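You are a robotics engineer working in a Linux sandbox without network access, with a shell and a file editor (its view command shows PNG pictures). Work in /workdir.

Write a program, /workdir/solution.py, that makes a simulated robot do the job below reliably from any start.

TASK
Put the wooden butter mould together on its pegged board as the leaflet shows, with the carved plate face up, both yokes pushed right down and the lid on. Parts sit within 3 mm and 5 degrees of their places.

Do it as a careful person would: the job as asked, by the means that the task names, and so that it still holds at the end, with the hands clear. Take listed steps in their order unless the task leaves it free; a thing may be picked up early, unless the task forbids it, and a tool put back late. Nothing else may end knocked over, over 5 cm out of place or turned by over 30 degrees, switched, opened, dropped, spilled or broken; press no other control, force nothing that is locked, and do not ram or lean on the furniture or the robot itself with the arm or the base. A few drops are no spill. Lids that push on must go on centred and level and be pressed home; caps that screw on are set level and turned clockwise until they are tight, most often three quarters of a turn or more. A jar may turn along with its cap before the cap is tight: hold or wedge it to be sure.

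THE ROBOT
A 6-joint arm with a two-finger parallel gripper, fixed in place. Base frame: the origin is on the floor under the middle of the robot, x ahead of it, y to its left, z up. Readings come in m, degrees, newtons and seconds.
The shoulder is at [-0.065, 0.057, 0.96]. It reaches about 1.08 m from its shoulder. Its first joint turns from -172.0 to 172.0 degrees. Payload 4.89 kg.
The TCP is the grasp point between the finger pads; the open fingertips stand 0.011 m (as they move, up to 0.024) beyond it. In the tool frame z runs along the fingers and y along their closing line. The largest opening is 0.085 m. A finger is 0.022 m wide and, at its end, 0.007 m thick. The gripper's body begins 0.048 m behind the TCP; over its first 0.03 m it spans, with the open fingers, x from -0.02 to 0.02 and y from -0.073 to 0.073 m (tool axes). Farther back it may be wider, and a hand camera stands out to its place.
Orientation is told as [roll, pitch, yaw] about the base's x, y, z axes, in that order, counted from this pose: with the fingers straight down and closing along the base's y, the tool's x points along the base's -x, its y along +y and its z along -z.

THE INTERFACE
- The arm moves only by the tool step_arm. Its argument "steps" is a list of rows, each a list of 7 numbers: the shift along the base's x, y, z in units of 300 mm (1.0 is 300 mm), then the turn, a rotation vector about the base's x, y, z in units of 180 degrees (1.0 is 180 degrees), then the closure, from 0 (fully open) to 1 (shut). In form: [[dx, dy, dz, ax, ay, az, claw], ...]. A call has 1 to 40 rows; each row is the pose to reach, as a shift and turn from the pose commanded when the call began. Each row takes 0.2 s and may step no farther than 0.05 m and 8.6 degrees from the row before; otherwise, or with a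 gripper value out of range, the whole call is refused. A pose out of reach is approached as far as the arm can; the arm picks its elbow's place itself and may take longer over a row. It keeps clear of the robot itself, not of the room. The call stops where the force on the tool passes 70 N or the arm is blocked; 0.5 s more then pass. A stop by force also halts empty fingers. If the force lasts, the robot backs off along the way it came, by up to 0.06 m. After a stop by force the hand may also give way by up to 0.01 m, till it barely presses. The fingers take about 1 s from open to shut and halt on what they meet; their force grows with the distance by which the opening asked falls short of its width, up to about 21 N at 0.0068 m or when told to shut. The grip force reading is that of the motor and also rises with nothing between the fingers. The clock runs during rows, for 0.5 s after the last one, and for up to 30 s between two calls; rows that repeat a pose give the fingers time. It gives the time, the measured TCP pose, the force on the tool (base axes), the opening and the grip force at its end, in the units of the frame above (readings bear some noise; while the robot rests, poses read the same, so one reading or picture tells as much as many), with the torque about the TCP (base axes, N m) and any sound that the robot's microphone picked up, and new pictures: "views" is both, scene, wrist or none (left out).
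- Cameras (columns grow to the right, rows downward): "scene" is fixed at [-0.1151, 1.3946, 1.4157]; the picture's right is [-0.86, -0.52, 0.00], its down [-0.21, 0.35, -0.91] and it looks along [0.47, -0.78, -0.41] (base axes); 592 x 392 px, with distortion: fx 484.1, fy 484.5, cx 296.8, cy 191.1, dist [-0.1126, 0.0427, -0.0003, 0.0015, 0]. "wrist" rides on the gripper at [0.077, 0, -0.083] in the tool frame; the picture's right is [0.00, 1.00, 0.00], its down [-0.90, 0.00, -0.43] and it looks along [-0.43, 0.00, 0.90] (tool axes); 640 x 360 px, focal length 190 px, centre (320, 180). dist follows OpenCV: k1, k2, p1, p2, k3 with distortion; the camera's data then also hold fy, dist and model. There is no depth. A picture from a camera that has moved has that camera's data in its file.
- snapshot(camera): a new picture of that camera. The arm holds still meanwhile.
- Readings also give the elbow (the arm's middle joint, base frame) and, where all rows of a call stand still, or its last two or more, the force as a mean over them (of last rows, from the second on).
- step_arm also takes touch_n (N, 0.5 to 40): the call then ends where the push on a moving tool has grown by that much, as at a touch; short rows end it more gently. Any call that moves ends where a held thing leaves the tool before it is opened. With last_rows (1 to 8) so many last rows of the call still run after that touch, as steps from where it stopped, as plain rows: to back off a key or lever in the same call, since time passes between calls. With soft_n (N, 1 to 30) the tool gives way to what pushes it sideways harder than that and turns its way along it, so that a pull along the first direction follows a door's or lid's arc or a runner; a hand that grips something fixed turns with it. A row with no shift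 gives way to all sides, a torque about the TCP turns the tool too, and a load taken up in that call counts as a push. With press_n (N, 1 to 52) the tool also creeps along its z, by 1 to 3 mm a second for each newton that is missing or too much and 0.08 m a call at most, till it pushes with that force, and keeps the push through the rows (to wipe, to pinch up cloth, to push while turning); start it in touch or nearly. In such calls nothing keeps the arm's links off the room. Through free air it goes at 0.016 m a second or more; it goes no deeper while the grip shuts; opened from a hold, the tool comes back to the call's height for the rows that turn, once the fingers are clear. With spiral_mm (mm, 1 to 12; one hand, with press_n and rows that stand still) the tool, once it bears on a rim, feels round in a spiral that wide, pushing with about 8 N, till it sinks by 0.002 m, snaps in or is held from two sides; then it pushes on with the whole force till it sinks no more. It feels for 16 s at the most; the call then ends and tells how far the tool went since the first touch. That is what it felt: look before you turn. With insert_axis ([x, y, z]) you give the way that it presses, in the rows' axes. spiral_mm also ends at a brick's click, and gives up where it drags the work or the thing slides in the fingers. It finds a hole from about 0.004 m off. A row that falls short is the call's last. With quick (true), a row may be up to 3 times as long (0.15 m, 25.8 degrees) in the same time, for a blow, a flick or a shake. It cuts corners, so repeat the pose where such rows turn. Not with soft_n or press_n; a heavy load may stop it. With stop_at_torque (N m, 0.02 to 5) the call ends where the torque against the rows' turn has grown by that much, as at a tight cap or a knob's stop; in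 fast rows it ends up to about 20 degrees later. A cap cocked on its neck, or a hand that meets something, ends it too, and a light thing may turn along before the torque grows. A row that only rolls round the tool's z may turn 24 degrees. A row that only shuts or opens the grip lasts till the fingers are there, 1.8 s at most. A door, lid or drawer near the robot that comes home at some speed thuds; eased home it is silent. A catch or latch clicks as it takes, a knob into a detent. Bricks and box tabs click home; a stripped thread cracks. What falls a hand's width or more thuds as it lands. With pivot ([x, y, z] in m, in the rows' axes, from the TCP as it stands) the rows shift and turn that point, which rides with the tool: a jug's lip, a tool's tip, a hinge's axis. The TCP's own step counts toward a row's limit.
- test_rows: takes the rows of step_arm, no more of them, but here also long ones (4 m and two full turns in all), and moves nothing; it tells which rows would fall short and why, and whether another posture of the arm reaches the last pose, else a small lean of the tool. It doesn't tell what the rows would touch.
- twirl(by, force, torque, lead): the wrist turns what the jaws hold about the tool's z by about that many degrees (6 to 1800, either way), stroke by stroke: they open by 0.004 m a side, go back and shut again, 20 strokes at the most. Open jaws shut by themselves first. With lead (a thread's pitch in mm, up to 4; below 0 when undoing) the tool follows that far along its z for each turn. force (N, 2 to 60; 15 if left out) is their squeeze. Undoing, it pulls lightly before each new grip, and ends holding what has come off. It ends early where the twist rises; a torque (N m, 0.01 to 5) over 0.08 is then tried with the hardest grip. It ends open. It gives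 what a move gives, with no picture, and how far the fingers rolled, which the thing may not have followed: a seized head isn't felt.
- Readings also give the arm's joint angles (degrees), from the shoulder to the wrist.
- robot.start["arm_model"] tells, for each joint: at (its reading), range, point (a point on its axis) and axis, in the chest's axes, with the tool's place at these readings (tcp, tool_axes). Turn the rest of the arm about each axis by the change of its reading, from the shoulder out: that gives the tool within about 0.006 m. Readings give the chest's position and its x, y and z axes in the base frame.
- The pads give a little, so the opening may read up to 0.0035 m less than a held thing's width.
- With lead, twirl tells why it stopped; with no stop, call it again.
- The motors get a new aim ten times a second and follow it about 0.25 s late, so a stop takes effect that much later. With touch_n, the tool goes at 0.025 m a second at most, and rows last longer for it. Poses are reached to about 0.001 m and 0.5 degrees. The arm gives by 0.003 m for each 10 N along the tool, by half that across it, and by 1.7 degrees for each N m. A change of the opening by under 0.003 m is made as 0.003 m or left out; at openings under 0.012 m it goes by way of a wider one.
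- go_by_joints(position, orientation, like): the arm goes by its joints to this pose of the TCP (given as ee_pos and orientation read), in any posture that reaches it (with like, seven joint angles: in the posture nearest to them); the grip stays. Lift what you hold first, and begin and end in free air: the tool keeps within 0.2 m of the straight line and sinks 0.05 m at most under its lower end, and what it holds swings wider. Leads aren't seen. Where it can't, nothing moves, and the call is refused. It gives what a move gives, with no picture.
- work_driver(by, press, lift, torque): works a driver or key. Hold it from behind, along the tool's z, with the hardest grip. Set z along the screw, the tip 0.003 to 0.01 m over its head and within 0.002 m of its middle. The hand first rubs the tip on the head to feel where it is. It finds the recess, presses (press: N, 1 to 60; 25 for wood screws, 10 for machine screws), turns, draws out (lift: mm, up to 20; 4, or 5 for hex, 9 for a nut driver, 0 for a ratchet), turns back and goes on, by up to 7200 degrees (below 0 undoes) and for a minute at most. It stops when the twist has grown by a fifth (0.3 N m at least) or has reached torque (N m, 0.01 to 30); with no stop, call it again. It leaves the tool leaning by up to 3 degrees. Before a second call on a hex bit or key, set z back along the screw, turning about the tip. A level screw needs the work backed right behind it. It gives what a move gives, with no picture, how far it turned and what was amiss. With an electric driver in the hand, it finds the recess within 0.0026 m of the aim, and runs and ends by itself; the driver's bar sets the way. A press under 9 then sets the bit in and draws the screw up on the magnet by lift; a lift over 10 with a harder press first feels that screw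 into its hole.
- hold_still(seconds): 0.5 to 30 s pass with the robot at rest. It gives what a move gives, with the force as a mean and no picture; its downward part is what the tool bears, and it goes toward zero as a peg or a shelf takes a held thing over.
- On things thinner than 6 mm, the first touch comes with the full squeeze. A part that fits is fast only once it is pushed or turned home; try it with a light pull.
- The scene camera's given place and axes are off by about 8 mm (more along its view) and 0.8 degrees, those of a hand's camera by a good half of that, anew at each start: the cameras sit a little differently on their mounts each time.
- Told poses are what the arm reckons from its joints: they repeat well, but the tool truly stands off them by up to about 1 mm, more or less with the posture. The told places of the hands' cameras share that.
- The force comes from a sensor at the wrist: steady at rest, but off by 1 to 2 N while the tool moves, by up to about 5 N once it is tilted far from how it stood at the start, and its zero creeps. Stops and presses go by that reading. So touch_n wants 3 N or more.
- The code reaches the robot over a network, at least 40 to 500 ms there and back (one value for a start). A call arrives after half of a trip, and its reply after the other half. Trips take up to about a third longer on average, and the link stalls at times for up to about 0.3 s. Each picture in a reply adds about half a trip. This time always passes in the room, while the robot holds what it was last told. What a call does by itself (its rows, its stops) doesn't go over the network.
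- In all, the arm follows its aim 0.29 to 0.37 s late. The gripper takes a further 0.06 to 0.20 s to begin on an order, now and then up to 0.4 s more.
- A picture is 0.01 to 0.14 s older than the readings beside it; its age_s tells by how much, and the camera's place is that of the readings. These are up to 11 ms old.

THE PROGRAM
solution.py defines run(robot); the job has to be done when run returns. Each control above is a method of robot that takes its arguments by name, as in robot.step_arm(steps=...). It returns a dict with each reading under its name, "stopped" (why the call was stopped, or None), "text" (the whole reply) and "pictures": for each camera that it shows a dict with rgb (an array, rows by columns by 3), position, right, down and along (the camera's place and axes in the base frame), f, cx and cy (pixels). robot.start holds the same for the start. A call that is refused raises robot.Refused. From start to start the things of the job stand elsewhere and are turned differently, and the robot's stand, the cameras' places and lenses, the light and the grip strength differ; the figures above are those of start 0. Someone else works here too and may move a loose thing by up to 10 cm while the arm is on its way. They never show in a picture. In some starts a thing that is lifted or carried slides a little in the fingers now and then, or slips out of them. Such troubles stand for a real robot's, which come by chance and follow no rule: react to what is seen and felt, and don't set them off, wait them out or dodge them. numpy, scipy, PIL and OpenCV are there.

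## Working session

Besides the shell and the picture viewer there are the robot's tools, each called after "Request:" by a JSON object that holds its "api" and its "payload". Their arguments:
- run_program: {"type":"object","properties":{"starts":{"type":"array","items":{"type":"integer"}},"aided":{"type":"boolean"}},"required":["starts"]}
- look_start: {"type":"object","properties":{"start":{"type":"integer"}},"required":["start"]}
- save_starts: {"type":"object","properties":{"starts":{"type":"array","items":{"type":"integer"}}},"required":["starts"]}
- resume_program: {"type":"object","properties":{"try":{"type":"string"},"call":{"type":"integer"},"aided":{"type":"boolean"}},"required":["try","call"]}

Start 0 reads:
time_s: 0.0
ee_pos: [0.1243, 0.4618, 1.0879]
orientation: [0.0, 0.0, 0.0]
ft_force: [0.0, 0.0, 0.0]
moment: [0.0, 0.0, 0.0]
grip_width: 0.0853
grasp_force: 0.0
joint angles: [65.4, -5.7, 0.0, 103.4, 97.7, 90.0, 65.4]
elbow: [0.0361, -0.035, 1.3831]
chest position: [0.0001, -0.0001, 0.9602]
chest axes: [[1.0, 0.0, 0.0], [0.0, 1.0, 0.0], [0.0, 0.0, 1.0]]
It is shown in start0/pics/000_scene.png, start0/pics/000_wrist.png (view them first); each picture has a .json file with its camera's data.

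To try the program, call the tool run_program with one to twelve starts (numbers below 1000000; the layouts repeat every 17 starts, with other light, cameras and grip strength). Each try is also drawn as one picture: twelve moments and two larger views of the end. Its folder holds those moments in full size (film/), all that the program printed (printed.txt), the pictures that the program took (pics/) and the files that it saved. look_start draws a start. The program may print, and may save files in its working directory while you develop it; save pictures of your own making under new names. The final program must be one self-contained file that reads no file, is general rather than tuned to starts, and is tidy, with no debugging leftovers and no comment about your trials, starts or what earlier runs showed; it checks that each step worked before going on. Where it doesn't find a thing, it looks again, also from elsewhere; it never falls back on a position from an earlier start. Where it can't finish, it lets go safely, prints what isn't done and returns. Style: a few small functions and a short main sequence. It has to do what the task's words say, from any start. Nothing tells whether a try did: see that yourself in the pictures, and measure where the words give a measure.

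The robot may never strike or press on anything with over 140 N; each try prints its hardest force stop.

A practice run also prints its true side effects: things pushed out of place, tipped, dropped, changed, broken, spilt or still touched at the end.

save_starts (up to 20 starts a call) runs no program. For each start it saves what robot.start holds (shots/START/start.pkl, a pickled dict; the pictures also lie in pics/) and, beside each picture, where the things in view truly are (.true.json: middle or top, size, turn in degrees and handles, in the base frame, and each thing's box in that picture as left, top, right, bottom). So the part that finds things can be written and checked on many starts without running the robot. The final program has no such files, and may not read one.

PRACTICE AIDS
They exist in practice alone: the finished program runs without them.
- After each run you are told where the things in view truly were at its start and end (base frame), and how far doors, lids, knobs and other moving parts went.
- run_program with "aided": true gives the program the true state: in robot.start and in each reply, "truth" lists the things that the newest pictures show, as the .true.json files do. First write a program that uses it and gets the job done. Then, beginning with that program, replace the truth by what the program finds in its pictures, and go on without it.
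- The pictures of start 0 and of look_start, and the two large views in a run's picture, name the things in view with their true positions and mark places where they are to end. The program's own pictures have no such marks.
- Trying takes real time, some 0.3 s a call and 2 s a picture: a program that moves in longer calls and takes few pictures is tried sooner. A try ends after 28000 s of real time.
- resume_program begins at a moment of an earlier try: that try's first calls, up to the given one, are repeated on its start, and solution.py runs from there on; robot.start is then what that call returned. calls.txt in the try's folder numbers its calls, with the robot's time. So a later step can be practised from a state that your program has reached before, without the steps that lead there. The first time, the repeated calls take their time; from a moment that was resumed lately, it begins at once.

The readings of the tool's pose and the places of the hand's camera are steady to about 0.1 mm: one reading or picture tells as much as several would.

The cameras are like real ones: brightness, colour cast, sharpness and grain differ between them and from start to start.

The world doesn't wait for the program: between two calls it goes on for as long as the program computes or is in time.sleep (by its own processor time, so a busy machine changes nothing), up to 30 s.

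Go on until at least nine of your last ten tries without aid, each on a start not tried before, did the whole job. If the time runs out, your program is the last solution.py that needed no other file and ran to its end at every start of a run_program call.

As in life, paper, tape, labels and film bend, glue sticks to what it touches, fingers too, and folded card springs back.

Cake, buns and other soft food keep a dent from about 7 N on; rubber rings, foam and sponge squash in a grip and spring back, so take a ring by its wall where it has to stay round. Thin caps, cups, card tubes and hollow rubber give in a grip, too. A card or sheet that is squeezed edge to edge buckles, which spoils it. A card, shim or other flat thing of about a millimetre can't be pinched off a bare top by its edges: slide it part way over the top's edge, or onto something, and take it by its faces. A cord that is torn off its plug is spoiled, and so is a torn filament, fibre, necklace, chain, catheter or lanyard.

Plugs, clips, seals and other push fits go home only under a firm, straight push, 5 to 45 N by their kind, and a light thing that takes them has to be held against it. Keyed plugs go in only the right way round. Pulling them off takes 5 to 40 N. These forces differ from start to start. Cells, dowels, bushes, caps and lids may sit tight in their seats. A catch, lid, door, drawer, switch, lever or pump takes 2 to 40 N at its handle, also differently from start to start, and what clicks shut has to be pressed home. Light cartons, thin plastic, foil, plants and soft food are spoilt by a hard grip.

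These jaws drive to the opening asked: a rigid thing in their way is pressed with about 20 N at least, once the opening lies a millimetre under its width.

```bash
cd /workdir; ls -laR . | head -50; cat start0/pics/*.json
```

```text
.:
total 16
drwxr-xr-x  4 agent agent 4096 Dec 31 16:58 .
drwxr-xr-x 22 root  root  4096 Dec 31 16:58 ..
drwxr-xr-x  2 agent agent 4096 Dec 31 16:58 pics
drwxr-xr-x  3 agent agent 4096 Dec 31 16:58 start0

./pics:
total 8
drwxr-xr-x 2 agent agent 4096 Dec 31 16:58 .
drwxr-xr-x 4 agent agent 4096 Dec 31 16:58 ..

./start0:
total 12
drwxr-xr-x 3 agent agent 4096 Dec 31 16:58 .
drwxr-xr-x 4 agent agent 4096 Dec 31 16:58 ..
drwxr-xr-x 2 agent agent 4096 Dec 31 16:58 pics

./start0/pics:
total 612
drwxr-xr-x 2 agent agent   4096 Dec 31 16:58 .
drwxr-xr-x 3 agent agent   4096 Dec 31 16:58 ..
-rw-r--r-- 1 agent agent    279 Jan  1  1970 000_scene.json
-rw-r--r-- 1 agent agent 284335 Jan  1  1970 000_scene.png
-rw-r--r-- 1 agent agent    193 Jan  1  1970 000_wrist.json
-rw-r--r-- 1 agent agent 323531 Jan  1  1970 000_wrist.png
{"position": [-0.1151, 1.3946, 1.4157], "right": [-0.8563, -0.5165, 0.0], "down": [-0.2109, 0.3497, -0.9128], "along": [0.4714, -0.7817, -0.4084], "f": 484.1, "cx": 296.8, "cy": 191.1, "fy": 484.5, "dist": [-0.1126, 0.0427, -0.0003, 0.0015, 0], "model": "radial", "age_s": 0.033}{"position": [0.048, 0.4621, 1.1708], "right": [0.0004, 1.0, 0.0006], "down": [0.9025, -0.0006, 0.4308], "along": [0.4308, 0.0004, -0.9025], "f": 189.5, "cx": 320.0, "cy": 180.0, "age_s": 0.03}
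```

View /workdir/start0/pics/000_scene.png

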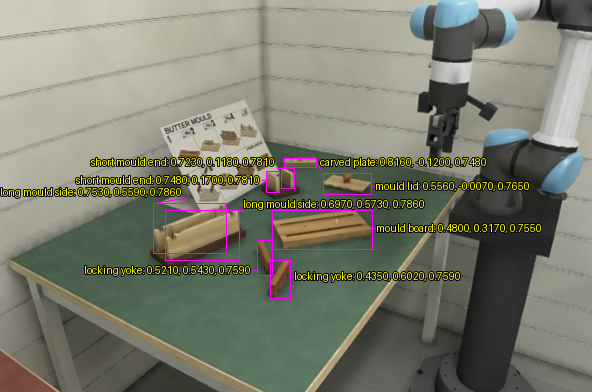

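View /workdir/start0/pics/000_wrist.png

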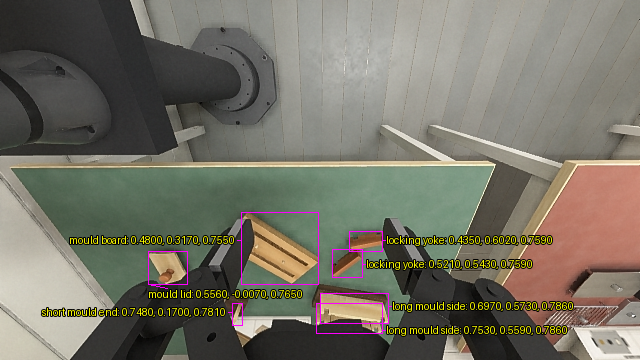

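Request:
{"api": "save_starts", "payload": {"starts": [0,1,2,3,4,5,6,7,8,9,10,11,12,13,14,15,16]}}

```text
shots/0: start.pkl, pics/000_scene.true.json, pics/000_wrist.true.json
shots/1: start.pkl, pics/000_scene.true.json, pics/000_wrist.true.json
shots/2: start.pkl, pics/000_scene.true.json, pics/000_wrist.true.json
shots/3: start.pkl, pics/000_scene.true.json, pics/000_wrist.true.json
shots/4: start.pkl, pics/000_scene.true.json, pics/000_wrist.true.json
shots/5: start.pkl, pics/000_scene.true.json, pics/000_wrist.true.json
shots/6: start.pkl, pics/000_scene.true.json, pics/000_wrist.true.json
shots/7: start.pkl, pics/000_scene.true.json, pics/000_wrist.true.json
shots/8: start.pkl, pics/000_scene.true.json, pics/000_wrist.true.json
shots/9: start.pkl, pics/000_scene.true.json, pics/000_wrist.true.json
shots/10: start.pkl, pics/000_scene.true.json, pics/000_wrist.true.json
shots/11: start.pkl, pics/000_scene.true.json, pics/000_wrist.true.json
shots/12: start.pkl, pics/000_scene.true.json, pics/000_wrist.true.json
shots/13: start.pkl, pics/000_scene.true.json, pics/000_wrist.true.json
shots/14: start.pkl, pics/000_scene.true.json, pics/000_wrist.true.json
shots/15: start.pkl, pics/000_scene.true.json, pics/000_wrist.true.json
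shots/16: start.pkl, pics/000_scene.true.json, pics/000_wrist.true.json
```

```bash
cd /workdir; ls -R shots | head -30; nproc; free -g; python3 -c "import cv2,scipy,numpy,sys;print(cv2.__version__,scipy.__version__,numpy.__version__,sys.version)"; pip list 2>/dev/null
```

```text
shots:
0
1
10
11
12
13
14
15
16
2
3
4
5
6
7
8
9

shots/0:
pics
start.pkl

shots/0/pics:
000_scene.json
000_scene.png
000_scene.true.json
000_wrist.json
000_wrist.png
000_wrist.true.json
2
               total        used        free      shared  buff/cache   available
Mem:               3           0           3           0           0           3
Swap:              0           0           0
4.12.0 1.16.1 2.3.5 3.13.15 (main, Aug  5 2026, 12:25:43) [GCC 15.3.0]
```

```bash
cd /workdir; cat shots/0/pics/000_scene.true.json; echo; python3 -c "
import pickle
d=pickle.load(open('shots/0/start.pkl','rb'))
for k,v in d.items():
    if k=='pictures':
        for c,p in v.items(): print(c,{a:(b if a!='rgb' else b.shape) for a,b in p.items()})
    else: print(k,v)
"
```

```text
{"time_s": 0.0, "things": [{"name": "mould board", "centre": [0.48, 0.317, 0.755], "size": [0.26, 0.13, 0.03], "yaw": 48.0, "tilt": 0, "foot_top_z": [0.74, 0.77], "box": [272, 210, 372, 249]}, {"name": "carved plate", "centre": [0.816, -0.12, 0.748], "size": [0.128, 0.054, 0.016], "yaw": -146.0, "tilt": 0, "foot_top_z": [0.74, 0.756], "box": [284, 158, 316, 167]}, {"name": "long mould side", "centre": [0.697, 0.573, 0.786], "size": [0.226, 0.012, 0.072], "yaw": -104.0, "tilt": 0, "foot_top_z": [0.75, 0.822], "box": [165, 210, 239, 260]}, {"name": "short mould end", "centre": [0.748, 0.17, 0.781], "size": [0.012, 0.065, 0.062], "yaw": -116.0, "tilt": 0, "foot_top_z": [0.75, 0.812], "box": [266, 171, 279, 192]}, {"name": "locking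 yoke", "centre": [0.435, 0.602, 0.759], "size": [0.014, 0.108, 0.038], "yaw": -166.0, "tilt": 0, "foot_top_z": [0.74, 0.778], "box": [270, 260, 290, 298]}, {"name": "long mould side", "centre": [0.753, 0.559, 0.786], "size": [0.226, 0.012, 0.072], "yaw": 76.0, "tilt": 0, "foot_top_z": [0.75, 0.822], "box": [153, 203, 226, 253]}, {"name": "short mould end", "centre": [0.723, 0.118, 0.781], "size": [0.012, 0.065, 0.062], "yaw": -116.0, "tilt": 0, "foot_top_z": [0.75, 0.812], "box": [281, 168, 294, 188]}, {"name": "locking yoke", "centre": [0.521, 0.543, 0.759], "size": [0.014, 0.108, 0.038], "yaw": -132.0, "tilt": 0, "foot_top_z": [0.74, 0.778], "box": [257, 240, 272, 275]}, {"name": "mould lid", "centre": [0.556, -0.007, 0.765], "size": [0.148, 0.08, 0.05], "yaw": 3.0, "tilt": 0, "foot_top_z": [0.74, 0.79], "box": [323, 173, 371, 194]}]}
stopped None
text time_s: 0.0
ee_pos: [0.1243, 0.4618, 1.0879]
orientation: [0.0, 0.0, 0.0]
ft_force: [0.0, 0.0, 0.0]
moment: [0.0, 0.0, 0.0]
grip_width: 0.0853
grasp_force: 0.0
joint angles: [65.4, -5.7, 0.0, 103.4, 97.7, 90.0, 65.4]
elbow: [0.0361, -0.035, 1.3831]
chest position: [0.0001, -0.0001, 0.9602]
chest axes: [[1.0, 0.0, 0.0], [0.0, 1.0, 0.0], [0.0, 0.0, 1.0]]
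time_s 0.0
ee_pos [0.1243, 0.4618, 1.0879]
orientation [0.0, 0.0, 0.0]
ft_force [0.0, 0.0, 0.0]
moment [0.0, 0.0, 0.0]
grip_width 0.0853
grasp_force 0.0
joint angles [65.4, -5.7, 0.0, 103.4, 97.7, 90.0, 65.4]
elbow [0.0361, -0.035, 1.3831]
chest position [0.0001, -0.0001, 0.9602]
chest axes [[1.0, 0.0, 0.0], [0.0, 1.0, 0.0], [0.0, 0.0, 1.0]]
scene {'position': array([-0.1151,  1.3946,  1.4157]), 'right': array([-0.8563, -0.5165,  0.    ]), 'down': array([-0.2109,  0.3497, -0.9128]), 'along': array([ 0.4714, -0.7817, -0.4084]), 'f': 484.1, 'cx': 296.8, 'cy': 191.1, 'fy': 484.5, 'dist': array([-0.1126,  0.0427, -0.0003,  0.0015,  0.    ]), 'model': 'radial', 'age_s': 0.033, 'rgb': (392, 592, 3)}
wrist {'position': array([0.048 , 0.4621, 1.1708]), 'right': array([4.e-04, 1.e+00, 6.e-04]), 'down': array([ 9.025e-01, -6.000e-04,  4.308e-01]), 'along': array([ 4.308e-01,  4.000e-04, -9.025e-01]), 'f': 189.5, 'cx': 320.0, 'cy': 180.0, 'age_s': 0.03, 'rgb': (360, 640, 3)}
arm_model {'at': [65.38, -5.67, 0.0, 103.41, 97.73, 90.0, 65.37], 'range': [[-170.0, 170.0], [-95.0, 112.0], [0.0, 0.0], [2.0, 164.0], [-66.0, 273.0], [-170.0, 170.0], [-175.0, 175.0]], 'point': [[0.06, 0.0, 0.0], [-0.0655, 0.0575, 0.0], [-0.0655, 0.0575, 0.0], [0.0362, -0.0352, 0.4229], [0.198, 0.3179, 0.3701], [0.0825, 0.3708, 0.3701], [0.1242, 0.4617, 0.2701]], 'axis': [[0.0, 0.0, 1.0], [-0.9091, 0.4166, 0.0], [0.0, 0.0, 0.0], [-0.9091, 0.4166, 0.0], [0.9091, -0.4166, 0.0], [-0.4166, -0.9091, 0.0002], [-0.0001, -0.0002, -1.0]], 'slides': [False, False, False, False, False, False, False], 'tcp': [0.1242, 0.4617, 0.128], 'tool_axes': [[-1.0, -0.0002, 0.0001], [-0.0002, 1.0, -0.0002], [-0.0001, -0.0002, -1.0]]}
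```

```bash
cd /workdir; python3 -c "
import cv2,numpy as np
ims=[cv2.imread(f'shots/{i}/pics/000_scene.png') for i in range(17)]
print([i.shape for i in ims])
ims=[cv2.resize(i,(592,392)) for i in ims]+[np.zeros((392,592,3),np.uint8)]
for k in range(2):
  cv2.imwrite(f'm{k}.png',np.vstack([np.hstack(ims[9*k+3*r:9*k+3*r+3]) for r in range(3)]))
im=cv2.imread('shots/0/pics/000_scene.png')
cv2.imwrite('z.png',cv2.resize(im[90:310,130:390],None,fx=5,fy=5,interpolation=cv2.INTER_CUBIC))
"
```

```text
[(392, 592, 3), (392, 592, 3), (392, 592, 3), (392, 592, 3), (392, 592, 3), (392, 592, 3), (392, 592, 3), (392, 592, 3), (392, 592, 3), (392, 592, 3), (392, 592, 3), (392, 592, 3), (392, 592, 3), (392, 592, 3), (392, 592, 3), (392, 592, 3), (392, 592, 3)]
```

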